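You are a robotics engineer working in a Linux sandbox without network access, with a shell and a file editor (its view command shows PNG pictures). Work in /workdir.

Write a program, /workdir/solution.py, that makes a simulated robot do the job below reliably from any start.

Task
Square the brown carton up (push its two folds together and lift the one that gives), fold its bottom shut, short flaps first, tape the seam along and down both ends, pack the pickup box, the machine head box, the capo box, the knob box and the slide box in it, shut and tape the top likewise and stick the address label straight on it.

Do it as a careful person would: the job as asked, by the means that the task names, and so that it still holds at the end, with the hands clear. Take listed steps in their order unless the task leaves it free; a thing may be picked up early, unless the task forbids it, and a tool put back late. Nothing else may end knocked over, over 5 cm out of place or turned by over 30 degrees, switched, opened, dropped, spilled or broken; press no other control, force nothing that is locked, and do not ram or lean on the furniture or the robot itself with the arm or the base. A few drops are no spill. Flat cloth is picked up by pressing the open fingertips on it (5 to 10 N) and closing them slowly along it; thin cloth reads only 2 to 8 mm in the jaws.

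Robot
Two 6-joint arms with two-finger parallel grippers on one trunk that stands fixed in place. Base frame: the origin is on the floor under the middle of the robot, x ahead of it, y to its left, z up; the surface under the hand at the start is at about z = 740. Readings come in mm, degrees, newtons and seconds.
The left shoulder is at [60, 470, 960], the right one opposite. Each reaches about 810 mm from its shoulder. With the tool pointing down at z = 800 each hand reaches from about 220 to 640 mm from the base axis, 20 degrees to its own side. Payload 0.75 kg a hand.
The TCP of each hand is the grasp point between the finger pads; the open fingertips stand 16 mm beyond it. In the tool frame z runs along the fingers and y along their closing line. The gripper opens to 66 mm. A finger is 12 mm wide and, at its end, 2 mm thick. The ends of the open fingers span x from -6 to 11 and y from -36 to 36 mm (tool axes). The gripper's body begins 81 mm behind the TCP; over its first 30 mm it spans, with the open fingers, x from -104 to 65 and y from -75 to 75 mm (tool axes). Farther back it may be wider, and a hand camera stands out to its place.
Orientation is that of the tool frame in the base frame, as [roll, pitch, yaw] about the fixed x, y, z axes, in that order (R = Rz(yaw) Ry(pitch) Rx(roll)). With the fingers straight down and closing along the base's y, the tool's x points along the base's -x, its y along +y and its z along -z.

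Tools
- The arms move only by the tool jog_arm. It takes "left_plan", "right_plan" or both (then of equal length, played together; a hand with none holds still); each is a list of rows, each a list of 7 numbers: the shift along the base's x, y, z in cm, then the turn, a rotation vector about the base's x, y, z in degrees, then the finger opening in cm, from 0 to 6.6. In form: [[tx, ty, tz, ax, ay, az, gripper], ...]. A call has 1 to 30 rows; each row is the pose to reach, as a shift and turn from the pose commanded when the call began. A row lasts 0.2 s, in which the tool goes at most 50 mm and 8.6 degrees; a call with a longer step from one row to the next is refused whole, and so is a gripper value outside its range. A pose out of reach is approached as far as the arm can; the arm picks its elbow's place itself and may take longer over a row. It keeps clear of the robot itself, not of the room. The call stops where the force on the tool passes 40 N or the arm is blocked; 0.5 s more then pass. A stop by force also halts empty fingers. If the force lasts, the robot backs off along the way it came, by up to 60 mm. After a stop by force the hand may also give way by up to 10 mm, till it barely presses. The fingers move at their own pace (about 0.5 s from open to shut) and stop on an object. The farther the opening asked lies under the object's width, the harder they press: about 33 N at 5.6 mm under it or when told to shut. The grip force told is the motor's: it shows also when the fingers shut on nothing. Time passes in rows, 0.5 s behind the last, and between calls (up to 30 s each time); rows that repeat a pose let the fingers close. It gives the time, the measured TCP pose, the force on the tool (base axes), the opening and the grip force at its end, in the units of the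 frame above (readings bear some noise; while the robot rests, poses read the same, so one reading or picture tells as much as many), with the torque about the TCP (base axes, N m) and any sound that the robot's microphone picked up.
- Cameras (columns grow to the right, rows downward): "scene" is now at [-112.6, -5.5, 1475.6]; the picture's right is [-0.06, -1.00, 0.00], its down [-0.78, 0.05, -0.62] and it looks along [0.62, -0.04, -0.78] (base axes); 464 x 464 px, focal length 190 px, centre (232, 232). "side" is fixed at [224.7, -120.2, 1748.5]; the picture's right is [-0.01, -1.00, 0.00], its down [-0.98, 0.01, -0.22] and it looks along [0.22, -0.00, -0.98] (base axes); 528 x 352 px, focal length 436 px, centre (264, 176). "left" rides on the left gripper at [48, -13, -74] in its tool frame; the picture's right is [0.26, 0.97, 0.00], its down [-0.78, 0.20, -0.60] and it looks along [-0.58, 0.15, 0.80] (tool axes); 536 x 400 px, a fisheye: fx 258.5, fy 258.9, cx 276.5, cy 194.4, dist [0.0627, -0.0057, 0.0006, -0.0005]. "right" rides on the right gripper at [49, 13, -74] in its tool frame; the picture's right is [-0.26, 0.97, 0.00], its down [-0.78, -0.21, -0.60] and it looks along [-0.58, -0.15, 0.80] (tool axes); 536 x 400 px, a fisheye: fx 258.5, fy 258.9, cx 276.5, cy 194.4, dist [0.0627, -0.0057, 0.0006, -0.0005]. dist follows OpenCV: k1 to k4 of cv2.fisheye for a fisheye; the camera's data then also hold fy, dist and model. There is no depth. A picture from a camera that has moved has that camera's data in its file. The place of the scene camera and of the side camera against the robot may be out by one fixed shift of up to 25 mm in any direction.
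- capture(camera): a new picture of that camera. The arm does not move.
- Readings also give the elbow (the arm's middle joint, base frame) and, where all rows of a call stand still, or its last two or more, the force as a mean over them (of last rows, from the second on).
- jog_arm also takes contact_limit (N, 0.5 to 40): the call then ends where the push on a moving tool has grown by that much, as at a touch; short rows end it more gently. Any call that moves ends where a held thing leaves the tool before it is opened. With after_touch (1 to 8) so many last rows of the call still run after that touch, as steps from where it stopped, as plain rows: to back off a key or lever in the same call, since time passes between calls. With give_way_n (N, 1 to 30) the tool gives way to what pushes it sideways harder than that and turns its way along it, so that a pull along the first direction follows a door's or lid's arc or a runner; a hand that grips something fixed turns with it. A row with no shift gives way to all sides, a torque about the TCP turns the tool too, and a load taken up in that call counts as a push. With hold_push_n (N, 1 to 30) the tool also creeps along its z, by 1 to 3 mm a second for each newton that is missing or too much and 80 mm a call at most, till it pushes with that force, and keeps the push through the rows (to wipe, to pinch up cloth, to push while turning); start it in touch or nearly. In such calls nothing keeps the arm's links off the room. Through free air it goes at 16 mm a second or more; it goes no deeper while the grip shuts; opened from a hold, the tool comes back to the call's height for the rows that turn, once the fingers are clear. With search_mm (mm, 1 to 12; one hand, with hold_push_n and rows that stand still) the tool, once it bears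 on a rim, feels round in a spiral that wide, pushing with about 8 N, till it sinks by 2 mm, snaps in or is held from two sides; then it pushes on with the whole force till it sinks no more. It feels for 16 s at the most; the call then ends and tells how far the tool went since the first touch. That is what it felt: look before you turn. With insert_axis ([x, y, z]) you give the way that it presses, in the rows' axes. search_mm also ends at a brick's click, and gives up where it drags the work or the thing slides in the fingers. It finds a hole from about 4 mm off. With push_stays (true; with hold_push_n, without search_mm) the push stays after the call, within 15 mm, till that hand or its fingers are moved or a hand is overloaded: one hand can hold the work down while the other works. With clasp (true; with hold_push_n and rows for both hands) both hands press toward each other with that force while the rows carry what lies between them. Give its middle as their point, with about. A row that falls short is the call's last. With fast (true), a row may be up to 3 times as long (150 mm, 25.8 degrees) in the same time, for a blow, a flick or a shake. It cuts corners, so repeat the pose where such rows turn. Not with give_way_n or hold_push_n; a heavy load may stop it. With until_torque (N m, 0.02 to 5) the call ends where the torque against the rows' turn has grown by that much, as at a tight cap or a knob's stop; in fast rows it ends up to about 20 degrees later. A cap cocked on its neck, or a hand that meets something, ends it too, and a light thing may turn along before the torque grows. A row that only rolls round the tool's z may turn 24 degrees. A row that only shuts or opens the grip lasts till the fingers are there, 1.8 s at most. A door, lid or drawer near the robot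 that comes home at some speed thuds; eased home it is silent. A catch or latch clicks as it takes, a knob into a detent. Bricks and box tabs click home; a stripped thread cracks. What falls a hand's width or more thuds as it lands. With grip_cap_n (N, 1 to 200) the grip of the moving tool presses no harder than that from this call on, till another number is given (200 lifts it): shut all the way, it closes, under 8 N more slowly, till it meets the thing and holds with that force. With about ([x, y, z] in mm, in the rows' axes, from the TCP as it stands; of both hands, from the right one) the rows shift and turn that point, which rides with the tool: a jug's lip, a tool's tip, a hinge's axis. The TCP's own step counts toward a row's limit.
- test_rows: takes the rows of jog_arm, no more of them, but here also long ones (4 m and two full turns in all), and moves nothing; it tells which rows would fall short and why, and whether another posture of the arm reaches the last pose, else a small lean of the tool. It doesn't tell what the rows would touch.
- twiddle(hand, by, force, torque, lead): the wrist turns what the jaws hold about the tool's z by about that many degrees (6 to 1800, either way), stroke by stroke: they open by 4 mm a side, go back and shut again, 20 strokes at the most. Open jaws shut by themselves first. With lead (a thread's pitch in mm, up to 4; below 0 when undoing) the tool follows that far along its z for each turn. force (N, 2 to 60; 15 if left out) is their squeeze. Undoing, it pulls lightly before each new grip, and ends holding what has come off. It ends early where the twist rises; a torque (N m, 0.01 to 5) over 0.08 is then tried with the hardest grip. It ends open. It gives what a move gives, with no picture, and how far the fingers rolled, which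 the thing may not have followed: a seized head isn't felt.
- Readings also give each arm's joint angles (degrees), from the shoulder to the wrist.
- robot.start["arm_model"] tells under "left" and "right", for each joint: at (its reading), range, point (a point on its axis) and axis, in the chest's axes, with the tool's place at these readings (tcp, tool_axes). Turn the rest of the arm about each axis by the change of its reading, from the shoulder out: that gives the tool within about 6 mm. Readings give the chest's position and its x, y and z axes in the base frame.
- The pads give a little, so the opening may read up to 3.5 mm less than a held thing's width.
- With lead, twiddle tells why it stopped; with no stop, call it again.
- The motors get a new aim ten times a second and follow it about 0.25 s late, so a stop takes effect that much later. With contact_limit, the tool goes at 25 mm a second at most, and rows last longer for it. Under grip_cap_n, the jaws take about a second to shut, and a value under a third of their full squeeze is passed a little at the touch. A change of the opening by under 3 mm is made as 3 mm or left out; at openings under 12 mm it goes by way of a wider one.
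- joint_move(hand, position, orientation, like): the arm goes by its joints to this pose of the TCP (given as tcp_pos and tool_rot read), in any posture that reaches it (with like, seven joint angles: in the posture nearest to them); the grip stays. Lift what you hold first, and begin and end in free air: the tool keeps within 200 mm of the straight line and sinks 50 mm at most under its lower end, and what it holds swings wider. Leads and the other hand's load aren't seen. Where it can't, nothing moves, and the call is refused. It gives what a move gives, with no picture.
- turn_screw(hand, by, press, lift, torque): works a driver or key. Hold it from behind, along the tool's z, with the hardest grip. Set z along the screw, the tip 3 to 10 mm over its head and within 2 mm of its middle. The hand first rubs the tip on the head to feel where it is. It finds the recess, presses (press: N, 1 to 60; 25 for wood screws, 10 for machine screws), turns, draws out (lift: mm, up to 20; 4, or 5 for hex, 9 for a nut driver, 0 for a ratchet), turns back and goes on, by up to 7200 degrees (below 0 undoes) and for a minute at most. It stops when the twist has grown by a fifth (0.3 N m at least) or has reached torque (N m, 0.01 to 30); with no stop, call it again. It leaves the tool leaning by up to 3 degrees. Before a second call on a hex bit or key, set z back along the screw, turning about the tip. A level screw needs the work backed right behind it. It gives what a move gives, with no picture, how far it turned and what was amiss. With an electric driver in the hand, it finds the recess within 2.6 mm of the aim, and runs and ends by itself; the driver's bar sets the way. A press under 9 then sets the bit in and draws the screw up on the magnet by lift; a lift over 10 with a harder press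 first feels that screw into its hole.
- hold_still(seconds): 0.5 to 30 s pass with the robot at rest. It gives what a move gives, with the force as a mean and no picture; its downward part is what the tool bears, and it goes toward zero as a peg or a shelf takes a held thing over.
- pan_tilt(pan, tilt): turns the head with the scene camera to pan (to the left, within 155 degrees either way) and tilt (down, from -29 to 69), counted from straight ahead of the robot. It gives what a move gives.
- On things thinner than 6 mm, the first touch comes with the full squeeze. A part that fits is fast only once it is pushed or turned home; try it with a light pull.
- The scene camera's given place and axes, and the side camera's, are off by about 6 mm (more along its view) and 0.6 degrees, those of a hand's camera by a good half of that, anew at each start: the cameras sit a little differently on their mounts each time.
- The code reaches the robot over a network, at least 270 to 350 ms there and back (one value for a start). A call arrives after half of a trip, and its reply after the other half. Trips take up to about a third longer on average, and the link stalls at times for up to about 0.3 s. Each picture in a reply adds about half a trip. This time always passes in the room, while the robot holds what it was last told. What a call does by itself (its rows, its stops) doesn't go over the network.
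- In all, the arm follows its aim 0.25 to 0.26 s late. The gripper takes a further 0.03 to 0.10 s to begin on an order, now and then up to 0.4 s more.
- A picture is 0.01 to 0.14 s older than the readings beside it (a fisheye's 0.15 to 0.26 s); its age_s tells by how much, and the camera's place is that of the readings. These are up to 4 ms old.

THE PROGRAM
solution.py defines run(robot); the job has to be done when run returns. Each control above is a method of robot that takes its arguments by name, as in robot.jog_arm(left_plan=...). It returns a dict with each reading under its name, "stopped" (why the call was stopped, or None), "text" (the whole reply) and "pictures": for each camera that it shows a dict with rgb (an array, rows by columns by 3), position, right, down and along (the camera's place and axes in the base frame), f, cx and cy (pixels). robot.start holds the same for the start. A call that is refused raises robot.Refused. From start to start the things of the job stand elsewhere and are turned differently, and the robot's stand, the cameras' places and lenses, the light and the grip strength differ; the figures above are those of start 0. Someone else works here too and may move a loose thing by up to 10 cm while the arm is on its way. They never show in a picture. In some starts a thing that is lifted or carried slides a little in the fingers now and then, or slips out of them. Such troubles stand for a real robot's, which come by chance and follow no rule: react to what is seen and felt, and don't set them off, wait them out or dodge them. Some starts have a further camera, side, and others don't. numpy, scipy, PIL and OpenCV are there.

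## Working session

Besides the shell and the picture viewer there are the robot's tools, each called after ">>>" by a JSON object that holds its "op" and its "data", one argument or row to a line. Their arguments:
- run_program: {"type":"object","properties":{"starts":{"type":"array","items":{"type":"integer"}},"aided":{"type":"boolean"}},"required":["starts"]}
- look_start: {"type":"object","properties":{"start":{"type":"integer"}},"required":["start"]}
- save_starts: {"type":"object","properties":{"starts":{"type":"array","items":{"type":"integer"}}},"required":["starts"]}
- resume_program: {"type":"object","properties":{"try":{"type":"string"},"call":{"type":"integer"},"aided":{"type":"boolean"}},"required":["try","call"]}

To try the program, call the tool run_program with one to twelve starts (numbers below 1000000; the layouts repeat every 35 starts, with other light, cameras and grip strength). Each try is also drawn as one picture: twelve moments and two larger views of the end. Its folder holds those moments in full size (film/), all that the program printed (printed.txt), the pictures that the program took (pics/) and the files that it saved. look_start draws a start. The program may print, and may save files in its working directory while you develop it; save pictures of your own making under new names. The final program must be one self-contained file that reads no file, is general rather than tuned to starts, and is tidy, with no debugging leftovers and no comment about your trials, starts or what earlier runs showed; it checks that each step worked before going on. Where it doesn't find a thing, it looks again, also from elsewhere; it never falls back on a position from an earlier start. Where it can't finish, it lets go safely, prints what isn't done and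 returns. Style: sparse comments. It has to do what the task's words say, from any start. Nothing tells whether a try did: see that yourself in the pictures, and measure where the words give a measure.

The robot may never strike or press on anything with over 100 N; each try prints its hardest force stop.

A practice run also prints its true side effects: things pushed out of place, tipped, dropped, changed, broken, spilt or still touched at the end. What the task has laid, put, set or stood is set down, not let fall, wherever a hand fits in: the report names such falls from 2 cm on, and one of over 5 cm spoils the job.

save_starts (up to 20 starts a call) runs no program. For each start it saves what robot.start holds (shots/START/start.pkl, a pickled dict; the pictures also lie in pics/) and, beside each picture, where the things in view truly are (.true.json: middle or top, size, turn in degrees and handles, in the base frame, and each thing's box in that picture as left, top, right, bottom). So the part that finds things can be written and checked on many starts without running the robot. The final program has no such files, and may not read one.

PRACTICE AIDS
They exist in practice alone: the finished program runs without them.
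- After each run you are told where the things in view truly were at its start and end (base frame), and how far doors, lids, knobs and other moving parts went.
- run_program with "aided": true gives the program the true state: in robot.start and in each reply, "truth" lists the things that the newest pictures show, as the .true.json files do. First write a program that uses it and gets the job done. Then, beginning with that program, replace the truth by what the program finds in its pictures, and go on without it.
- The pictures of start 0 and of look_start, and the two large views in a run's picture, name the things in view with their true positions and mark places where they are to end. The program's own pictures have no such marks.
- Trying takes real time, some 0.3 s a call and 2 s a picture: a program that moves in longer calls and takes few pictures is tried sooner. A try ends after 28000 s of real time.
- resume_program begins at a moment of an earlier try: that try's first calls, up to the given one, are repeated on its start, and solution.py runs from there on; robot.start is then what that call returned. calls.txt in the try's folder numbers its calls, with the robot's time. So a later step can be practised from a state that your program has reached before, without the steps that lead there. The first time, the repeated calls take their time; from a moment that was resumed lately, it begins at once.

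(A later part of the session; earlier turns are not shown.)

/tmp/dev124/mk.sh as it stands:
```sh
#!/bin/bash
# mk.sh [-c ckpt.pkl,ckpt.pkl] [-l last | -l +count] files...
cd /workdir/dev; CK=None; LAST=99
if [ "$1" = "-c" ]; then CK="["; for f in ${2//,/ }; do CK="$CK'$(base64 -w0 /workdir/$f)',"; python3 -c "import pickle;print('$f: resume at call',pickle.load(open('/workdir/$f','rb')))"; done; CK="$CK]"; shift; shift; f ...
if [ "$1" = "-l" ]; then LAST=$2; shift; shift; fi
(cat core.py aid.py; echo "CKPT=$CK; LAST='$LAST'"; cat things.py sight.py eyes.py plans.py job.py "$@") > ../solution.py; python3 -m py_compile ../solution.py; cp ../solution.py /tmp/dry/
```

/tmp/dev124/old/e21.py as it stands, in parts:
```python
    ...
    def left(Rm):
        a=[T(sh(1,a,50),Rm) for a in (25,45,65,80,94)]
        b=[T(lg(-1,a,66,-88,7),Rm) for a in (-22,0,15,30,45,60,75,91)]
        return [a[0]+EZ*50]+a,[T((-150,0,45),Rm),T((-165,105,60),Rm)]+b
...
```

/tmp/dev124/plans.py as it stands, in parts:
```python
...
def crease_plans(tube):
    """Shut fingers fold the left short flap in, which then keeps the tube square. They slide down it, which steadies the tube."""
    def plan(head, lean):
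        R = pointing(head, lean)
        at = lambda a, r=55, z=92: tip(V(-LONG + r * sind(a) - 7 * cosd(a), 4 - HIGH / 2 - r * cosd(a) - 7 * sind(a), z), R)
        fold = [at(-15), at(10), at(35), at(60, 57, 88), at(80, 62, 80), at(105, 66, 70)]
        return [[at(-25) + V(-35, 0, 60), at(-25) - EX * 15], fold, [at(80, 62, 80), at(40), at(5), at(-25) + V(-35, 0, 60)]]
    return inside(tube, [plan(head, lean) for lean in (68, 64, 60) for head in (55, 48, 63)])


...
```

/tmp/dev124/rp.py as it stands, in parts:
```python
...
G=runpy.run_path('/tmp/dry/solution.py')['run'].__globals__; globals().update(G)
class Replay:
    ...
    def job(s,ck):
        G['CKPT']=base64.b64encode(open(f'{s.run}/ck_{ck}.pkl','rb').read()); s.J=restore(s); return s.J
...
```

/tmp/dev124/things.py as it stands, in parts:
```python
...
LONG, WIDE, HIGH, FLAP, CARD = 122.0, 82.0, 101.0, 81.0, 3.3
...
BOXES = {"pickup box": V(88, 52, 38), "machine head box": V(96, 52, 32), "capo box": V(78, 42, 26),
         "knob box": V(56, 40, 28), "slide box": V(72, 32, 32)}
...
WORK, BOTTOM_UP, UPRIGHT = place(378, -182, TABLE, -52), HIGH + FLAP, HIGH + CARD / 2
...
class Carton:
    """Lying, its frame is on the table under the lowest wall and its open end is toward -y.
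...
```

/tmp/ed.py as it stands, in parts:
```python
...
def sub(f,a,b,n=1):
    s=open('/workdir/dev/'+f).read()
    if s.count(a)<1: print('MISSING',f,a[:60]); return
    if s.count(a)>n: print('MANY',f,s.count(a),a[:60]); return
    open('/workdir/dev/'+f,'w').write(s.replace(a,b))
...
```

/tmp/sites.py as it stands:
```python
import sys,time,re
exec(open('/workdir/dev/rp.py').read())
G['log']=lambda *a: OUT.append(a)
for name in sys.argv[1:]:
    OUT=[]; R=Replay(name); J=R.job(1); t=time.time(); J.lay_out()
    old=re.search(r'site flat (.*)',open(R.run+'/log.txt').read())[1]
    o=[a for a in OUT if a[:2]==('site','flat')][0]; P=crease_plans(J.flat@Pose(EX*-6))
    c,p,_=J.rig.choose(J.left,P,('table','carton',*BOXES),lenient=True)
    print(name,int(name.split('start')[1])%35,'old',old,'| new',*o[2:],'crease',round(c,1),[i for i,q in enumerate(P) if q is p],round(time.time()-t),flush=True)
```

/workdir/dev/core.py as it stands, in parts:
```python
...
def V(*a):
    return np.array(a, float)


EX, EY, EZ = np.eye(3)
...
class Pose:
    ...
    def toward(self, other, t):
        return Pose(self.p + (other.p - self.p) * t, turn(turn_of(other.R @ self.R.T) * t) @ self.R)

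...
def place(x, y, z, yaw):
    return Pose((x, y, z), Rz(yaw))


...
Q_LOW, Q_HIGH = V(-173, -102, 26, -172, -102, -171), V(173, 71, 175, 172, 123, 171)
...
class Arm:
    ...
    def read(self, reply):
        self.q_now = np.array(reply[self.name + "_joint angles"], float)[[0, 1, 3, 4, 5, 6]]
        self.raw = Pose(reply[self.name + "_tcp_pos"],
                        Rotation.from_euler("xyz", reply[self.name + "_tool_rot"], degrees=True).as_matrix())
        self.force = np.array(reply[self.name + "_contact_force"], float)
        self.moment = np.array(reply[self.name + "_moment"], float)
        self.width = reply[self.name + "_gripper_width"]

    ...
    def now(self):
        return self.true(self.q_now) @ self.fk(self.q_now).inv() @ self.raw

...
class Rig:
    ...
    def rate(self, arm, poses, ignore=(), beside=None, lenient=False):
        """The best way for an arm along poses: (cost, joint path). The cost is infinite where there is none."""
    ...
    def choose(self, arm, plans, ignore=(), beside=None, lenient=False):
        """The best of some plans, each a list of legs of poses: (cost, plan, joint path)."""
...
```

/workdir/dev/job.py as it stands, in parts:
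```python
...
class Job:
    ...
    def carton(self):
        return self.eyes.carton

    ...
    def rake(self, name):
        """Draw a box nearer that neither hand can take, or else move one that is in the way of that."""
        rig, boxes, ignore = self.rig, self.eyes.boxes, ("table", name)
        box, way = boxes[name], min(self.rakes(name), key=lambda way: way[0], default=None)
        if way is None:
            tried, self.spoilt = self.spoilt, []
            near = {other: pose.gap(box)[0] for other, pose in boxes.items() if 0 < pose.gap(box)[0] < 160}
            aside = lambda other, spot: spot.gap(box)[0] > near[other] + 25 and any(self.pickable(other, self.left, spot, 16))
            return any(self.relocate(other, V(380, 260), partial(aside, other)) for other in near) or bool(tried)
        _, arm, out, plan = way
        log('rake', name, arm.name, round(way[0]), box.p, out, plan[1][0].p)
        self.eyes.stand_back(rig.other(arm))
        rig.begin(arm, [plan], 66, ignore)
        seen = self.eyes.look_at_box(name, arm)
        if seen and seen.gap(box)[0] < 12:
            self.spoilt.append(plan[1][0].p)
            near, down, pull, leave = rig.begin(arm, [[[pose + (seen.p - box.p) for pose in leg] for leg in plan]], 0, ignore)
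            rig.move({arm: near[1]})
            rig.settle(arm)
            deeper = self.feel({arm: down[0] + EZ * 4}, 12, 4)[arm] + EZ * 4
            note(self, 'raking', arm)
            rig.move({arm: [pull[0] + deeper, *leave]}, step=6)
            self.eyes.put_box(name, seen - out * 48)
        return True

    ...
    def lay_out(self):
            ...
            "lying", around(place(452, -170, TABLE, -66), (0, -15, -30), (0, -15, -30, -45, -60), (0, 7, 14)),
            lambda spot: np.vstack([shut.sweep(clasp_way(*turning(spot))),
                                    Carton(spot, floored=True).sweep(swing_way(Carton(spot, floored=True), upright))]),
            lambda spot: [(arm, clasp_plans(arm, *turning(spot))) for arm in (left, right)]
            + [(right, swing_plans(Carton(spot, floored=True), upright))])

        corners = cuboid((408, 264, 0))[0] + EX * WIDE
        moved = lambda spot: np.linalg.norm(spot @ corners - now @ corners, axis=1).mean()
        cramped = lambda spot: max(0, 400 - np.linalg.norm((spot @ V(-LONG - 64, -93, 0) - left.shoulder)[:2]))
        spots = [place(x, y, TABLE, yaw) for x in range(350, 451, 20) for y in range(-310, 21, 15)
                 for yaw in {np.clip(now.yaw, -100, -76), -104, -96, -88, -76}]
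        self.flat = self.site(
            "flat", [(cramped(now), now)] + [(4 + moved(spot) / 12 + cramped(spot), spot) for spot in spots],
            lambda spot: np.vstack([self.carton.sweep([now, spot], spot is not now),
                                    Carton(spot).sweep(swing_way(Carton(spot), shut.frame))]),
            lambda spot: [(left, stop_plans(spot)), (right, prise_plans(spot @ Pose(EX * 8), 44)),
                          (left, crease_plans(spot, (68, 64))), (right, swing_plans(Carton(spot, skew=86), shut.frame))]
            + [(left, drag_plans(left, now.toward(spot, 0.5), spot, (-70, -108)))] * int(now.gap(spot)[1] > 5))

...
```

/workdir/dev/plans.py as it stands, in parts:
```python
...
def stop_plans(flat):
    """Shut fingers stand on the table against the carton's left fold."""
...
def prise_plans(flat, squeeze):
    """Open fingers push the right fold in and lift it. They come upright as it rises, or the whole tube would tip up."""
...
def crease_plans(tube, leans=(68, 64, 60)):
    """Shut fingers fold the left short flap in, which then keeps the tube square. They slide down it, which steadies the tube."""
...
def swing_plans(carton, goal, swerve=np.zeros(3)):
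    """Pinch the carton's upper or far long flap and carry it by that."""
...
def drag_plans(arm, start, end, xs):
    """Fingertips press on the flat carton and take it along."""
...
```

```bash
cd /workdir; cat > /tmp/s3.py <<'E'
import sys,time,re
exec(open('/workdir/dev/rp.py').read())
G['log']=lambda *a: 0
ig=('table','carton',*BOXES)
for name,spots in (('125_start247',[(430,20,-104),(410,20,-104),(390,5,-104),(350,-25,-96),(370,-25,-96)]),('119_start168',[(350,-235,-104),(350,-145,-96)])):
    R=Replay(name); J=R.job(1); now=J.carton.frame; J.work=place(378,-182,740,-52); shut=J.work+EZ*BOTTOM_UP
    for s in spots:
        spot=place(s[0],s[1],740,s[2]); c=lambda a,p: round(J.rig.choose(a,p,ig)[0],1)
        print(name,s,'stop',c(J.left,stop_plans(spot)),'prise',c(J.right,prise_plans(spot@Pose(EX*8),44)),'swing',c(J.right,swing_plans(Carton(spot,skew=86),shut)),'drag',c(J.left,drag_plans(J.left, now.toward(spot, 0.5), spot, (-70, -108))))
        for d in (0,-8):
            print('   crease',d,[round(float(J.rig.rate(J.left,sum(p,[]),ig,lenient=True)[0]),1) for p in crease_plans(spot@Pose(EX*d))])
    p=crease_plans(spot)[1]; Q=np.array(J.rig.rate(J.left,sum(p,[]),ig,lenient=True)[1]); print(Q.min(0),Q.max(0),Q_LOW,Q_HIGH)
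E
timeout 100 python3 /tmp/s3.py 2>&1 | cut -c1-200
```

```text
125_start247 (430, 20, -104) stop 5.0 prise inf swing 6.5 drag 1.2
   crease 0 [1.8, 1.9, 1.8, 1.7, 1.8, 1.7, 1.6, 1.7, 1.6]
   crease -8 [1.8, 1.9, 1.8, 1.7, 1.8, 1.7, 1.6, 1.7, 1.6]
125_start247 (410, 20, -104) stop 3.9 prise inf swing 9.4 drag 1.1
   crease 0 [1.8, 1.9, 1.8, 1.7, 1.8, 1.7, 1.6, 1.7, 1.6]
   crease -8 [1.9, 1.9, 1.8, 1.8, 1.8, 1.7, 1.7, 1.7, 1.6]
125_start247 (390, 5, -104) stop 3.0 prise inf swing 11.4 drag 1.1
   crease 0 [1.8, 1.9, 1.8, 1.7, 1.8, 1.7, 1.6, 1.7, 1.6]
   crease -8 [1.8, 1.9, 4.5, 1.7, 1.8, 1.7, 1.6, 1.7, 1.6]
125_start247 (350, -25, -96) stop 3.1 prise 42.1 swing 11.6 drag 1.1
   crease 0 [48.2, 21.2, inf, 49.7, 22.6, inf, 50.0, 22.8, inf]
   crease -8 [45.7, 22.7, inf, 47.2, 20.1, inf, 47.5, 20.3, inf]
125_start247 (370, -25, -96) stop 2.3 prise inf swing 11.7 drag 1.1
   crease 0 [13.6, 11.4, 17.5, 13.1, 11.5, 18.0, 12.8, 11.9, 18.0]
   crease -8 [13.2, 11.1, 16.6, 12.7, 11.4, 17.1, 12.7, 11.6, 17.2]
[ 55.8   3.6 126.    8.5 -61.3  -7.8] [ 69.3  34.2 156.5  23.3 -46.3  -1.2] [-173. -102.   26. -172. -102. -171.] [173.  71. 175. 172. 123. 171.]
119_start168 (350, -235, -104) stop 11.9 prise 28.5 swing 12.7 drag 11.4
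   crease 0 [15.1, 12.4, 17.1, 14.1, 13.9, 17.2, 13.9, 16.0, 17.5]
   crease -8 [14.8, 11.3, 15.6, 13.2, 12.5, 15.5, 12.9, 15.1, 15.3]
119_start168 (350, -145, -96) stop 21.6 prise 10.4 swing 12.7 drag 3.9
   crease 0 [49.4, 22.3, inf, 51.1, 23.7, inf, 50.0, 24.2, inf]
   crease -8 [46.9, 19.8, inf, 48.6, 21.2, inf, 47.5, 21.6, inf]
[ 72.4  15.  100.8  31.4 -48.  -27.5] [ 78.5  43.6 135.9  42.5 -35.  -14.7] [-173. -102.   26. -172. -102. -171.] [173.  71. 175. 172. 123. 171.]
```

```bash
cd /workdir; grep -n '"stand"' dev/core.py dev/eyes.py | head; sed -n '/^class Room/,/^class /p' dev/core.py | head -40; sed -n '/    def balls/,/    def elbow_room/p' dev/core.py; sed -n '/    def elbow_room/,/^$/p' dev/core.py; grep -n "HAND_BALLS\|^HAND" dev/core.py | head -5; for s in 166 174 168; do awk '/===== 2/,/===== 3/' runs/119_start$s/log.txt | grep -B2 -A4 "^firm" | grep "begin\|see\|creased" | /tmp/f 130; done
```

```text
class Room(dict):
    """What the arms must keep off: named blocks, points that fill all else on the table, and points beyond its edge."""

    def __init__(self):
        super().__init__(table=(Pose((500, 0, TABLE - 100)), (1400, 3000, 200)),
                         stand=(Pose((-130, 0, 730)), (600, 1400, 200)), mast=(Pose((-130, 0, 1200)), (120, 120, 800)))
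        self.clutter, self.brink = cKDTree(np.zeros((1, 3))), cKDTree(np.zeros((1, 2)))

    def gauge(self, ignore=()):
        gaps = gauge([block for name, block in self.items() if not name.startswith(ignore)])
        return lambda balls: np.minimum(gaps(balls), self.clutter.query(balls[:, :3], distance_upper_bound=100)[0] - balls[:, 3])


class Arm:
    def balls(self, q):
        """The arm as balls: rows of x, y, z, radius."""
        tool, elbow, wrist, _ = self.chain(q + self.offset)
        t, hand = np.arange(1, 7)[:, None] / 6, np.vstack([HAND_BALLS, self.cargo])
        points = np.vstack([self.shoulder + (elbow - self.shoulder) * t, elbow + (wrist - elbow) * t,
                            tool @ hand[:, :3]])
        return np.column_stack([points + self.shift, np.r_[[48] * 6, [40] * 6, hand[:, 3]]])

    def elbow_room(self, balls):
    def elbow_room(self, balls):
        """How far the hand keeps off the arm's own foot and upper arm."""
        out = np.linalg.norm(balls[10:, :2] - self.shoulder[:2], axis=1) + np.maximum(balls[10:, 2] - 1020, 0) / 2
        return min((out - balls[10:, 3]).min() - 108, clearance(balls[12:], balls[:4]) + 20)

151:HAND_BALLS = np.array([[0, 0, -160, 42], [0, 0, -120, 42], [0, 50, -96, 34], [0, -50, -96, 34], [-83, 0, -125, 34],
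254:        t, hand = np.arange(1, 7)[:, None] / 6, np.vstack([HAND_BALLS, self.cargo])
 see carton #367 183/16 [ 383.9 -261.8] -95 L skew 91(None) flaps [-0. -0. -3. -0.]([None, None, None, None])
begin approach left 7.0 [4] 9 [ 74.4 29.2 104.2 57.4 -28.2 -41.1]
creased #372 l e[ 3. -13. -7.2] F[-25.5 -15.5 4.9] w0 r e[ 4.4 9.8 14. ] F[14.5 -0.1 31.1] w48 | 
 see carton #284 167/8 [ 367.5 -199.6] -102 L skew 91(None) flaps [ 1. -1. -2. 1.]([None, None, None, None])
begin approach left 1.6 [5] 9 [ 72.3 22.2 117.5 -120.6 35. 142.2]
creased #289 l e[ 3.8 -7.4 -2.8] F[-5.7 -7.3 1.7] w0 r e[-3.9 7.6 17.2] F[ 3.3 -1.7 27.5] w47 | 
 see carton #320 139/4 [ 347.8 -235.2] -100 L skew 91(None) flaps [-1. 1. -0. 0.]([None, None, None, None])
begin approach left 6.9 [7] 9 [ 71.9 21.6 114.7 -130.8 25.3 139.2]
creased #324 l e[-0.1 0.4 0.3] F[3.2 1. 0.3] w0 r e[ 0.1 0.2 -0. ] F[ 4.6 -2.9 6.6] w46 | 
```

```bash
cd /workdir; cp /tmp/dev124/plans.py dev/; cat > /tmp/e5.py <<'E'
exec(open('/tmp/ed.py').read())
sub('job.py',"""(right, prise_plans(spot @ Pose(EX * 8), 44)),
                          (left, crease_plans(spot, (68, 64))), (right, swing_plans(Carton(spot, skew=86), shut.frame))]""",
"""(right, prise_plans(spot @ Pose(EX * 8), 44)), (left, crease_plans(spot)),
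                          (right, swing_plans(Carton(spot, skew=86), shut.frame))]""")
sub('job.py',"""        cramped = lambda spot: max(0, 400 - np.linalg.norm((spot @ V(-LONG - 64, -93, 0) - left.shoulder)[:2]))
""","")
sub('job.py',"""[(cramped(now), now)] + [(4 + moved(spot) / 12 + cramped(spot), spot) for spot in spots],""","""[(0, now)] + [(4 + moved(spot) / 12, spot) for spot in spots],""")
sub('plans.py',"for lean in (68, 64, 60) for head in (55, 48, 63)]","for lean in (68, 64) for head in (55, 48, 63)]")
sub('job.py',"            near = {other: pose","            close = {other: pose")
sub('job.py',"> near[other] + 25","> close[other] + 25")
sub('job.py',"for other in near) or bool(tried)","for other in close) or bool(tried)")
E
python3 /tmp/e5.py; diff /tmp/dev124/job.py dev/job.py; diff /tmp/dev124/plans.py dev/plans.py; bash dev/mk.sh stub.py; export OMP_NUM_THREADS=1 OPENBLAS_NUM_THREADS=1; (timeout 170 python3 /tmp/sites.py 125_start247 118_start139 > /tmp/s1.out 2>&1 &  timeout 170 python3 /tmp/sites.py 119_start168 119_start166 > /tmp/s2.out 2>&1; wait); cat /tmp/s1.out /tmp/s2.out | cut -c1-170
```

```text
256c256,258
<             return any(self.relocate(other, V(380, 260)) for other in boxes if 0 < boxes[other].gap(box)[0] < 160) or bool(tried)
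---
>             close = {other: pose.gap(box)[0] for other, pose in boxes.items() if 0 < pose.gap(box)[0] < 160}
>             aside = lambda other, spot: spot.gap(box)[0] > close[other] + 25 and any(self.pickable(other, self.left, spot, 16))
>             return any(self.relocate(other, V(380, 260), partial(aside, other)) for other in close) or bool(tried)
279c281,282
<             far = [name for name in self.eyes.boxes if "flat" in self.claims and not any(self.pickable(name, self.left))]
---
>             early = "flat" in self.claims and self.carton.skew < 20
>             far = [name for name in self.eyes.boxes if early and not any(self.pickable(name, self.left))]
458a462,463
>             if right.force[2] < 16:
>                 rig.move({right: right.aim - EZ * 5})
55c55
<     return inside(tube, [plan(head, lean) for lean in (68, 64, 60) for head in (55, 48, 63)])
---
>     return inside(tube, [plan(head, lean) for lean in (68, 64) for head in (55, 48, 63)])
125_start247 2 old 86 [350. -10. 740.] -96 65 | new 86 [350. -10. 740.] -96 65 crease 31.7 [4] 61
118_start139 34 old 67 [ 350. -205.  740.] -104 29 | new 68 [ 370. -190.  740.] -104 40 crease 1.7 [1] 86
119_start168 28 old 81 [ 350. -235.  740.] -104 31 | new 82 [ 350. -145.  740.] -96 34 crease 20.5 [1] 79
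119_start166 26 old 85 [ 370. -250.  740.] -96 14 | new 87 [ 370. -250.  740.] -96 14 crease 5.6 [4] 61
```

```bash
cd /workdir; cat > /tmp/s4.py <<'E'
exec(open('/workdir/dev/rp.py').read())
G['log']=lambda *a: 0
R=Replay('125_start247'); J=R.job(1)
for s in [(375,-4,-97),(361,-16,-99),(381,17,-96),(348,-235,-100),(357,-139,-95),(368,-200,-102),(356,-4,-95)]:
    spot=place(s[0],s[1],740,s[2]); print(s,[round(float(J.rig.rate(J.left,sum(p,[]),('table','carton',*BOXES),lenient=True)[0]),1) for p in crease_plans(spot)])
E
timeout 100 python3 /tmp/s4.py; python3 dev/tidy.py; python3 -m py_compile solution.py; cp solution.py /tmp/final126.py; diff /tmp/final124.py solution.py | grep -c "^[<>]"
```

```text
(375, -4, -97) [13.5, 16.1, 11.9, 5.4, 7.9, 9.8]
(361, -16, -99) [14.7, 13.5, 17.1, 8.0, 5.3, 17.5]
(381, 17, -96) [42.0, 46.7, 17.3, 18.4, 21.8, 9.8]
(348, -235, -100) [17.4, 16.2, 45.6, 17.6, 8.7, 46.3]
(357, -139, -95) [36.8, 17.0, 62.6, 38.3, 16.3, inf]
(368, -200, -102) [8.5, 6.0, 10.3, 1.5, 1.6, 2.9]
(356, -4, -95) [39.9, 47.6, inf, 41.4, 23.0, inf]
unused defs ['run']
unused attrs set()
2598 lines, longest 142
12
```

>>> {"op": "run_program", "data": {
  "starts": [247,238,244,236,211,213,222,226,228,231,233,239]
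}}

```text
start 247: the program ran to its end; ended at 2271 s after 1278 calls; force stops 1, the hardest at 40 N; side effects: none; picture: runs/126_start247/film.png
truly, at the start (base frame, mm): brown carton middle [412.0, -52.0, 742.0], turned -85.0 degrees; pickup box middle [314.0, 265.0, 759.0], turned -20.0 degrees; brown carton inside top [368.0, -56.0, 823.0], turned -85.0 degrees; machine head box middle [439.0, 281.0, 756.0], turned 37.0 degrees; capo box middle [366.0, 119.0, 753.0], turned 6.0 degrees; knob box middle [666.0, 139.0, 754.0], turned -137.0 degrees; slide box middle [536.0, 143.0, 756.0], turned -150.0 degrees; address label middle [584.0, 273.0, 815.0], turned -98.0 degrees; label feeder middle [609.0, 270.0, 777.0], turned -98.0 degrees; brown carton left bottom flap middle [322.0, -19.0, 748.0], turned to 0.0 degrees (shut 90.0, open 0.0); brown carton front bottom flap middle [321.0, -59.0, 742.0], turned to 0.0 degrees (shut 90.0, open 0.0); brown carton left wall middle [409.0, -12.0, 748.0], turned to 2.0 degrees (shut 90.0, open 0.0); brown carton back bottom flap middle [334.0, -219.0, 751.0], turned to 0.0 degrees (shut 90.0, open 0.0); brown carton back wall middle [425.0, -212.0, 751.0], turned to 178.0 degrees (shut 90.0, open 0.0); brown carton left top flap middle [496.0, -5.0, 748.0], turned to 0.0 degrees (shut 90.0, open 0.0); brown carton front top flap middle [503.0, -45.0, 742.0], turned to 0.0 degrees (shut 90.0, open 0.0)
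truly, at the end (base frame, mm): brown carton middle [442.0, -129.0, 792.0], turned -54.0 degrees; address label middle [345.0, -203.0, 845.0], turned -144.0 degrees; red tape gun middle [415.0, -446.0, 769.0], turned 17.0 degrees; brown carton right top flap middle [425.0, -246.0, 839.0], turned to 89.9 degrees (shut 90.0, open 0.0); brown carton left top flap middle [332.0, -113.0, 839.0], turned to 89.9 degrees (shut 90.0, open 0.0); brown carton left wall middle [306.0, -81.0, 792.0], turned to 87.6 degrees (shut 90.0, open 0.0); brown carton back top flap middle [347.0, -206.0, 843.0], turned to 90.2 degrees (shut 90.0, open 0.0); brown carton right wall middle [450.0, -278.0, 792.0], turned to 87.6 degrees (shut 90.0, open 0.0); brown carton front top flap middle [409.0, -152.0, 843.0], turned to 90.1 degrees (shut 90.0, open 0.0); brown carton back wall middle [314.0, -230.0, 792.0], turned to 92.4 degrees (shut 90.0, open 0.0); label feeder middle [611.0, 269.0, 777.0], turned -97.0 degrees
truly, parts that move: brown carton left bottom flap turns from 90 (shut) to 0 (open) degrees: 0 at the start, -0.1 to 90.8 on the way, 89.7 at the end; brown carton front bottom flap turns from 90 (shut) to 0 (open) degrees: 0 at the start, -3.6 to 90.3 on the way, 90 at the end; brown carton left wall turns from 90 (shut) to 0 (open) degrees: 2 at the start, 2 to 91.9 on the way, 87.6 at the end; brown carton back bottom flap turns from 90 (shut) to 0 (open) degrees: 0 at the start, -6 to 90.3 on the way, 90 at the end; brown carton back wall turns from 90 (shut) to 0 (open) degrees: 178 at the start, 88.1 to 178 on the way, 92.4 at the end; brown carton left top flap turns from 90 (shut) to 0 (open) degrees: 0 at the start, 0 to 93.3 on the way, 89.9 at the end; brown carton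 front top flap turns from 90 (shut) to 0 (open) degrees: 0 at the start, -39.1 to 90.3 on the way, 90.1 at the end; brown carton right bottom flap turns from 90 (shut) to 0 (open) degrees: -0 at the start, -0 to 95.5 on the way, 89.7 at the end
trying again: the right arm can't work at [ 350. -338.  837.]
trying again: stopped in row 12 (right hand): the force on the tool passed its limit at 40 N (the readings are from after the stop); the commanded pose is now the measured one
The carton is packed, taped and labelled.

start 238: the program ran to its end; ended at 1863 s after 1072 calls; force stops 1, the hardest at 40 N; side effects: none; picture: runs/126_start238/film.png
truly, at the start (base frame, mm): brown carton middle [399.0, -170.0, 742.0], turned -81.0 degrees; pickup box middle [347.0, 134.0, 759.0], turned 39.0 degrees; brown carton inside top [355.0, -177.0, 823.0], turned -81.0 degrees; machine head box middle [494.0, 226.0, 756.0], turned 94.0 degrees; capo box middle [368.0, 36.0, 753.0], turned 9.0 degrees; knob box middle [410.0, 293.0, 754.0], turned -79.0 degrees; slide box middle [653.0, 108.0, 756.0], turned -142.0 degrees; address label middle [458.0, 78.0, 815.0], turned -90.0 degrees; label feeder middle [484.0, 78.0, 777.0], turned -90.0 degrees; brown carton left wall middle [393.0, -130.0, 748.0], turned to 2.0 degrees (shut 90.0, open 0.0); brown carton left bottom flap middle [307.0, -144.0, 748.0], turned to 0.0 degrees (shut 90.0, open 0.0); brown carton front bottom flap middle [309.0, -184.0, 742.0], turned to 0.0 degrees (shut 90.0, open 0.0); brown carton left top flap middle [479.0, -117.0, 748.0], turned to 0.0 degrees (shut 90.0, open 0.0); brown carton front top flap middle [489.0, -156.0, 742.0], turned to 0.0 degrees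 (shut 90.0, open 0.0); brown carton back wall middle [424.0, -328.0, 751.0], turned to 178.0 degrees (shut 90.0, open 0.0); brown carton back bottom flap middle [334.0, -342.0, 751.0], turned to 0.0 degrees (shut 90.0, open 0.0)
truly, at the end (base frame, mm): brown carton middle [452.0, -121.0, 792.0], turned -53.0 degrees; address label middle [356.0, -196.0, 845.0], turned -143.0 degrees; label feeder middle [484.0, 78.0, 777.0], turned -90.0 degrees; brown carton left top flap middle [341.0, -108.0, 839.0], turned to 89.9 degrees (shut 90.0, open 0.0); brown carton left wall middle [315.0, -76.0, 792.0], turned to 87.6 degrees (shut 90.0, open 0.0); brown carton right top flap middle [437.0, -239.0, 839.0], turned to 89.9 degrees (shut 90.0, open 0.0); red tape gun middle [490.0, -576.0, 769.0], turned 12.0 degrees; brown carton back top flap middle [358.0, -201.0, 843.0], turned to 90.2 degrees (shut 90.0, open 0.0); brown carton front top flap middle [420.0, -146.0, 843.0], turned to 90.1 degrees (shut 90.0, open 0.0); brown carton right wall middle [462.0, -270.0, 792.0], turned to 87.6 degrees (shut 90.0, open 0.0); brown carton back wall middle [326.0, -225.0, 792.0], turned to 92.4 degrees (shut 90.0, open 0.0)
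truly, parts that move: brown carton left wall turns from 90 (shut) to 0 (open) degrees: 2 at the start, 2 to 92.3 on the way, 87.6 at the end; brown carton left bottom flap turns from 90 (shut) to 0 (open) degrees: 0 at the start, 0 to 92.1 on the way, 89.7 at the end; brown carton front bottom flap turns from 90 (shut) to 0 (open) degrees: 0 at the start, -3.6 to 90.4 on the way, 90 at the end; brown carton left top flap turns from 90 (shut) to 0 (open) degrees: 0 at the start, 0 to 92.3 on the way, 89.9 at the end; brown carton front top flap turns from 90 (shut) to 0 (open) degrees: 0 at the start, -40.4 to 90.3 on the way, 90.1 at the end; brown carton back wall turns from 90 (shut) to 0 (open) degrees: 178 at the start, 87.7 to 178 on the way, 92.4 at the end; brown carton back bottom flap turns from 90 (shut) to 0 (open) degrees: 0 at the start, -3.4 to 90.3 on the way, 90 at the end; brown carton back top flap turns from 90 (shut) to 0 (open) degrees: 0 at the start, -35.5 to 90.5 on the way, 90.2 at the end
trying again: stopped in row 19 (right hand): the force on the tool passed its limit at 40 N (the readings are from after the stop); the commanded pose is now the measured one
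The carton is packed, taped and labelled.

start 244: the program ran to its end; ended at 2131 s after 1150 calls; force stops 0; side effects: none; picture: runs/126_start244/film.png
truly, at the start (base frame, mm): brown carton middle [360.0, -180.0, 742.0], turned -90.0 degrees; pickup box middle [421.0, 4.0, 759.0], turned 180.0 degrees; brown carton inside top [315.0, -180.0, 823.0], turned -90.0 degrees; machine head box middle [542.0, 6.0, 756.0], turned 168.0 degrees; capo box middle [365.0, 104.0, 753.0], turned -110.0 degrees; knob box middle [364.0, 224.0, 754.0], turned -41.0 degrees; slide box middle [536.0, -112.0, 756.0], turned -180.0 degrees; address label middle [470.0, 120.0, 815.0], turned -90.0 degrees; label feeder middle [496.0, 120.0, 777.0], turned -90.0 degrees; brown carton left wall middle [360.0, -140.0, 748.0], turned to 2.0 degrees (shut 90.0, open 0.0); brown carton back wall middle [360.0, -340.0, 751.0], turned to 178.0 degrees (shut 90.0, open 0.0); brown carton front bottom flap middle [269.0, -180.0, 742.0], turned to 0.0 degrees (shut 90.0, open 0.0); brown carton left bottom flap middle [273.0, -140.0, 748.0], turned to 0.0 degrees (shut 90.0, open 0.0); brown carton front top flap middle [451.0, -180.0, 742.0], turned to 0.0 degrees (shut 90.0, open 0.0); brown carton left top flap middle [447.0, -140.0, 748.0], turned to 0.0 degrees (shut 90.0, open 0.0); brown carton back bottom flap middle [269.0, -340.0, 751.0], turned to 0.0 degrees (shut 90.0, open 0.0)
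truly, at the end (base frame, mm): brown carton middle [447.0, -112.0, 792.0], turned -54.0 degrees; address label middle [349.0, -187.0, 845.0], turned -144.0 degrees; label feeder middle [496.0, 120.0, 777.0], turned -90.0 degrees; brown carton left top flap middle [334.0, -96.0, 839.0], turned to 90.0 degrees (shut 90.0, open 0.0); red tape gun middle [392.0, -603.0, 769.0], turned 28.0 degrees; brown carton left wall middle [310.0, -63.0, 792.0], turned to 88.6 degrees (shut 90.0, open 0.0); brown carton right top flap middle [429.0, -227.0, 839.0], turned to 90.0 degrees (shut 90.0, open 0.0); brown carton front top flap middle [414.0, -136.0, 843.0], turned to 90.1 degrees (shut 90.0, open 0.0); brown carton back top flap middle [350.0, -187.0, 843.0], turned to 90.2 degrees (shut 90.0, open 0.0); brown carton right wall middle [454.0, -260.0, 792.0], turned to 88.6 degrees (shut 90.0, open 0.0); brown carton back wall middle [317.0, -211.0, 792.0], turned to 91.4 degrees (shut 90.0, open 0.0)
truly, parts that move: brown carton left wall turns from 90 (shut) to 0 (open) degrees: 2 at the start, 2 to 92.1 on the way, 88.6 at the end; brown carton back wall turns from 90 (shut) to 0 (open) degrees: 178 at the start, 87.9 to 178 on the way, 91.4 at the end; brown carton front bottom flap turns from 90 (shut) to 0 (open) degrees: 0 at the start, -2.9 to 90.3 on the way, 90 at the end; brown carton left bottom flap turns from 90 (shut) to 0 (open) degrees: 0 at the start, 0 to 94.5 on the way, 89.7 at the end; brown carton front top flap turns from 90 (shut) to 0 (open) degrees: 0 at the start, -42.3 to 90.3 on the way, 90.1 at the end; brown carton left top flap turns from 90 (shut) to 0 (open) degrees: 0 at the start, 0 to 91.2 on the way, 90 at the end; brown carton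 back bottom flap turns from 90 (shut) to 0 (open) degrees: 0 at the start, -3 to 90.3 on the way, 90 at the end; brown carton back top flap turns from 90 (shut) to 0 (open) degrees: 0 at the start, -39 to 90.4 on the way, 90.2 at the end
The carton is packed, taped and labelled.

start 236: the program ran to its end; ended at 1880 s after 1102 calls; force stops 1, the hardest at 51 N; side effects: none; picture: runs/126_start236/film.png
truly, at the start (base frame, mm): brown carton middle [410.0, -330.0, 742.0], turned -90.0 degrees; pickup box middle [303.0, 52.0, 759.0], turned -8.0 degrees; brown carton inside top [365.0, -330.0, 823.0], turned -90.0 degrees; machine head box middle [420.0, -19.0, 756.0], turned -99.0 degrees; capo box middle [320.0, -138.0, 753.0], turned -2.0 degrees; knob box middle [470.0, -165.0, 754.0], turned -99.0 degrees; slide box middle [635.0, -149.0, 756.0], turned 179.0 degrees; address label middle [520.0, -30.0, 815.0], turned -90.0 degrees; brown carton left bottom flap middle [323.0, -290.0, 748.0], turned to 0.0 degrees (shut 90.0, open 0.0); brown carton front bottom flap middle [319.0, -330.0, 742.0], turned to 0.0 degrees (shut 90.0, open 0.0); brown carton left wall middle [410.0, -290.0, 748.0], turned to 2.0 degrees (shut 90.0, open 0.0); label feeder middle [546.0, -30.0, 777.0], turned -90.0 degrees; brown carton back bottom flap middle [319.0, -490.0, 751.0], turned to 0.0 degrees (shut 90.0, open 0.0); brown carton left top flap middle [497.0, -290.0, 748.0], turned to 0.0 degrees (shut 90.0, open 0.0); brown carton front top flap middle [501.0, -330.0, 742.0], turned to 0.0 degrees (shut 90.0, open 0.0); brown carton back wall middle [410.0, -490.0, 751.0], turned to 178.0 degrees (shut 90.0, open 0.0)
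truly, at the end (base frame, mm): brown carton middle [440.0, -126.0, 792.0], turned -54.0 degrees; address label middle [341.0, -200.0, 845.0], turned -145.0 degrees; brown carton left top flap middle [328.0, -110.0, 839.0], turned to 89.8 degrees (shut 90.0, open 0.0); brown carton right top flap middle [422.0, -242.0, 839.0], turned to 89.9 degrees (shut 90.0, open 0.0); brown carton left wall middle [303.0, -77.0, 792.0], turned to 88.7 degrees (shut 90.0, open 0.0); brown carton back top flap middle [343.0, -202.0, 843.0], turned to 90.1 degrees (shut 90.0, open 0.0); brown carton right wall middle [447.0, -275.0, 792.0], turned to 88.7 degrees (shut 90.0, open 0.0); brown carton front top flap middle [407.0, -150.0, 843.0], turned to 90.1 degrees (shut 90.0, open 0.0); brown carton back wall middle [310.0, -226.0, 792.0], turned to 91.3 degrees (shut 90.0, open 0.0); label feeder middle [546.0, -30.0, 777.0], turned -90.0 degrees; red tape gun middle [447.0, -757.0, 769.0], turned 12.0 degrees
truly, parts that move: brown carton left bottom flap turns from 90 (shut) to 0 (open) degrees: 0 at the start, 0 to 90 on the way, 89.7 at the end; brown carton front bottom flap turns from 90 (shut) to 0 (open) degrees: 0 at the start, -3.3 to 90.3 on the way, 90 at the end; brown carton left wall turns from 90 (shut) to 0 (open) degrees: 2 at the start, 2 to 91.3 on the way, 88.7 at the end; brown carton back bottom flap turns from 90 (shut) to 0 (open) degrees: 0 at the start, -2.4 to 90.3 on the way, 90 at the end; brown carton left top flap turns from 90 (shut) to 0 (open) degrees: 0 at the start, -0.4 to 93.6 on the way, 89.8 at the end; brown carton front top flap turns from 90 (shut) to 0 (open) degrees: 0 at the start, -43.2 to 90.3 on the way, 90.1 at the end; brown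 carton back wall turns from 90 (shut) to 0 (open) degrees: 178 at the start, 88.7 to 178 on the way, 91.3 at the end; brown carton back top flap turns from 90 (shut) to 0 (open) degrees: 0 at the start, -35.7 to 90.3 on the way, 90.1 at the end
trying again: stopped in row 6 (right hand): the held thing left the tool; the commanded pose is now the measured one
trying again: the machine head box has slipped out
trying again: stopped in row 12 (right hand): the force on the tool passed its limit at 51 N (the readings are from after the stop); the commanded pose is now the measured one
The carton is packed, taped and labelled.

start 211: the program ran to its end; ended at 1990 s after 1114 calls; force stops 0; side effects: none; picture: runs/126_start211/film.png
truly, at the start (base frame, mm): brown carton middle [438.0, -217.0, 742.0], turned -67.0 degrees; pickup box middle [350.0, 136.0, 759.0], turned -89.0 degrees; brown carton inside top [397.0, -234.0, 823.0], turned -67.0 degrees; machine head box middle [455.0, 162.0, 756.0], turned -52.0 degrees; capo box middle [606.0, -79.0, 753.0], turned 22.0 degrees; knob box middle [485.0, 35.0, 754.0], turned 28.0 degrees; slide box middle [379.0, -15.0, 756.0], turned -25.0 degrees; address label middle [604.0, 76.0, 815.0], turned -61.0 degrees; brown carton front bottom flap middle [354.0, -252.0, 742.0], turned to 0.0 degrees (shut 90.0, open 0.0); brown carton left bottom flap middle [342.0, -214.0, 748.0], turned to 0.0 degrees (shut 90.0, open 0.0); brown carton left wall middle [423.0, -180.0, 748.0], turned to 2.0 degrees (shut 90.0, open 0.0); brown carton back bottom flap middle [415.0, -400.0, 751.0], turned to 0.0 degrees (shut 90.0, open 0.0); brown carton back wall middle [500.0, -365.0, 751.0],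 turned to 178.0 degrees (shut 90.0, open 0.0); brown carton left top flap middle [503.0, -147.0, 748.0], turned to 0.0 degrees (shut 90.0, open 0.0); brown carton front top flap middle [523.0, -182.0, 742.0], turned to 0.0 degrees (shut 90.0, open 0.0); brown carton back top flap middle [584.0, -330.0, 751.0], turned to 0.0 degrees (shut 90.0, open 0.0)
truly, at the end (base frame, mm): brown carton middle [453.0, -124.0, 792.0], turned -53.0 degrees; address label middle [357.0, -204.0, 846.0], turned -143.0 degrees; brown carton left top flap middle [342.0, -110.0, 839.0], turned to 89.9 degrees (shut 90.0, open 0.0); brown carton right top flap middle [437.0, -242.0, 839.0], turned to 89.9 degrees (shut 90.0, open 0.0); brown carton left wall middle [317.0, -78.0, 792.0], turned to 87.6 degrees (shut 90.0, open 0.0); brown carton back top flap middle [359.0, -203.0, 843.0], turned to 90.2 degrees (shut 90.0, open 0.0); brown carton front top flap middle [421.0, -148.0, 843.0], turned to 90.1 degrees (shut 90.0, open 0.0); brown carton right wall middle [463.0, -273.0, 792.0], turned to 87.6 degrees (shut 90.0, open 0.0); brown carton back wall middle [326.0, -227.0, 792.0], turned to 92.4 degrees (shut 90.0, open 0.0); label feeder middle [627.0, 89.0, 777.0], turned -61.0 degrees; red tape gun middle [567.0, -583.0, 769.0], turned -5.0 degrees
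truly, parts that move: brown carton front bottom flap turns from 90 (shut) to 0 (open) degrees: 0 at the start, -3.7 to 90.3 on the way, 90 at the end; brown carton left bottom flap turns from 90 (shut) to 0 (open) degrees: 0 at the start, 0 to 96.3 on the way, 89.7 at the end; brown carton left wall turns from 90 (shut) to 0 (open) degrees: 2 at the start, 2 to 91 on the way, 87.6 at the end; brown carton back bottom flap turns from 90 (shut) to 0 (open) degrees: 0 at the start, -4.1 to 90.3 on the way, 90 at the end; brown carton back wall turns from 90 (shut) to 0 (open) degrees: 178 at the start, 89 to 178 on the way, 92.4 at the end; brown carton left top flap turns from 90 (shut) to 0 (open) degrees: 0 at the start, 0 to 93.3 on the way, 89.9 at the end; brown carton front top flap turns from 90 (shut) to 0 (open) degrees: 0 at the start, -39.1 to 90.3 on the way, 90.1 at the end; brown carton back top flap turns from 90 (shut) to 0 (open) degrees: 0 at the start, -36.6 to 90.5 on the way, 90.2 at the end
The carton is packed, taped and labelled.

start 213: the program ran to its end; ended at 1957 s after 1116 calls; force stops 0; side effects: none; picture: runs/126_start213/film.png
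truly, at the start (base frame, mm): brown carton middle [428.0, -295.0, 742.0], turned -90.0 degrees; pickup box middle [332.0, 25.0, 759.0], turned -36.0 degrees; brown carton inside top [384.0, -295.0, 823.0], turned -90.0 degrees; machine head box middle [425.0, 101.0, 756.0], turned 89.0 degrees; capo box middle [350.0, -109.0, 753.0], turned -120.0 degrees; knob box middle [346.0, 160.0, 754.0], turned 94.0 degrees; slide box middle [463.0, -110.0, 756.0], turned 166.0 degrees; address label middle [527.0, 24.0, 815.0], turned -93.0 degrees; brown carton left bottom flap middle [340.0, -256.0, 748.0], turned to 0.0 degrees (shut 90.0, open 0.0); brown carton left wall middle [428.0, -255.0, 748.0], turned to 2.0 degrees (shut 90.0, open 0.0); brown carton front bottom flap middle [337.0, -296.0, 742.0], turned to 0.0 degrees (shut 90.0, open 0.0); brown carton left top flap middle [515.0, -254.0, 748.0], turned to 0.0 degrees (shut 90.0, open 0.0); brown carton front top flap middle [519.0, -294.0, 742.0], turned to 0.0 degrees (shut 90.0, open 0.0); brown carton back bottom flap middle [338.0, -456.0, 751.0], turned to 0.0 degrees (shut 90.0, open 0.0); brown carton back wall middle [429.0, -455.0, 751.0], turned to 178.0 degrees (shut 90.0, open 0.0); brown carton back top flap middle [521.0, -454.0, 751.0], turned to 0.0 degrees (shut 90.0, open 0.0)
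truly, at the end (base frame, mm): brown carton middle [443.0, -125.0, 792.0], turned -52.0 degrees; address label middle [345.0, -205.0, 845.0], turned -142.0 degrees; brown carton left top flap middle [332.0, -112.0, 839.0], turned to 90.0 degrees (shut 90.0, open 0.0); brown carton right top flap middle [429.0, -242.0, 839.0], turned to 90.0 degrees (shut 90.0, open 0.0); brown carton left wall middle [306.0, -81.0, 792.0], turned to 87.6 degrees (shut 90.0, open 0.0); brown carton back top flap middle [350.0, -205.0, 843.0], turned to 90.3 degrees (shut 90.0, open 0.0); brown carton right wall middle [455.0, -274.0, 792.0], turned to 87.6 degrees (shut 90.0, open 0.0); label feeder middle [553.0, 22.0, 777.0], turned -93.0 degrees; brown carton front top flap middle [411.0, -150.0, 843.0], turned to 90.1 degrees (shut 90.0, open 0.0); brown carton back wall middle [318.0, -230.0, 792.0], turned to 92.4 degrees (shut 90.0, open 0.0); red tape gun middle [532.0, -689.0, 769.0], turned 28.0 degrees
truly, parts that move: brown carton left bottom flap turns from 90 (shut) to 0 (open) degrees: 0 at the start, 0 to 91.6 on the way, 89.7 at the end; brown carton left wall turns from 90 (shut) to 0 (open) degrees: 2 at the start, 2 to 90.6 on the way, 87.6 at the end; brown carton front bottom flap turns from 90 (shut) to 0 (open) degrees: 0 at the start, -3.3 to 90.3 on the way, 90 at the end; brown carton left top flap turns from 90 (shut) to 0 (open) degrees: 0 at the start, 0 to 93.3 on the way, 90 at the end; brown carton front top flap turns from 90 (shut) to 0 (open) degrees: 0 at the start, -39.9 to 90.3 on the way, 90.1 at the end; brown carton back bottom flap turns from 90 (shut) to 0 (open) degrees: 0 at the start, -2.2 to 90.3 on the way, 90 at the end; brown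 carton back wall turns from 90 (shut) to 0 (open) degrees: 178 at the start, 89.4 to 178 on the way, 92.4 at the end; brown carton back top flap turns from 90 (shut) to 0 (open) degrees: 0 at the start, -34.9 to 90.5 on the way, 90.3 at the end
The carton is packed, taped and labelled.

start 222: the program ran to its end; ended at 1257 s after 693 calls; force stops 1, the hardest at 40 N; side effects: bn neck was pushed out of place; picture: runs/126_start222/film.png
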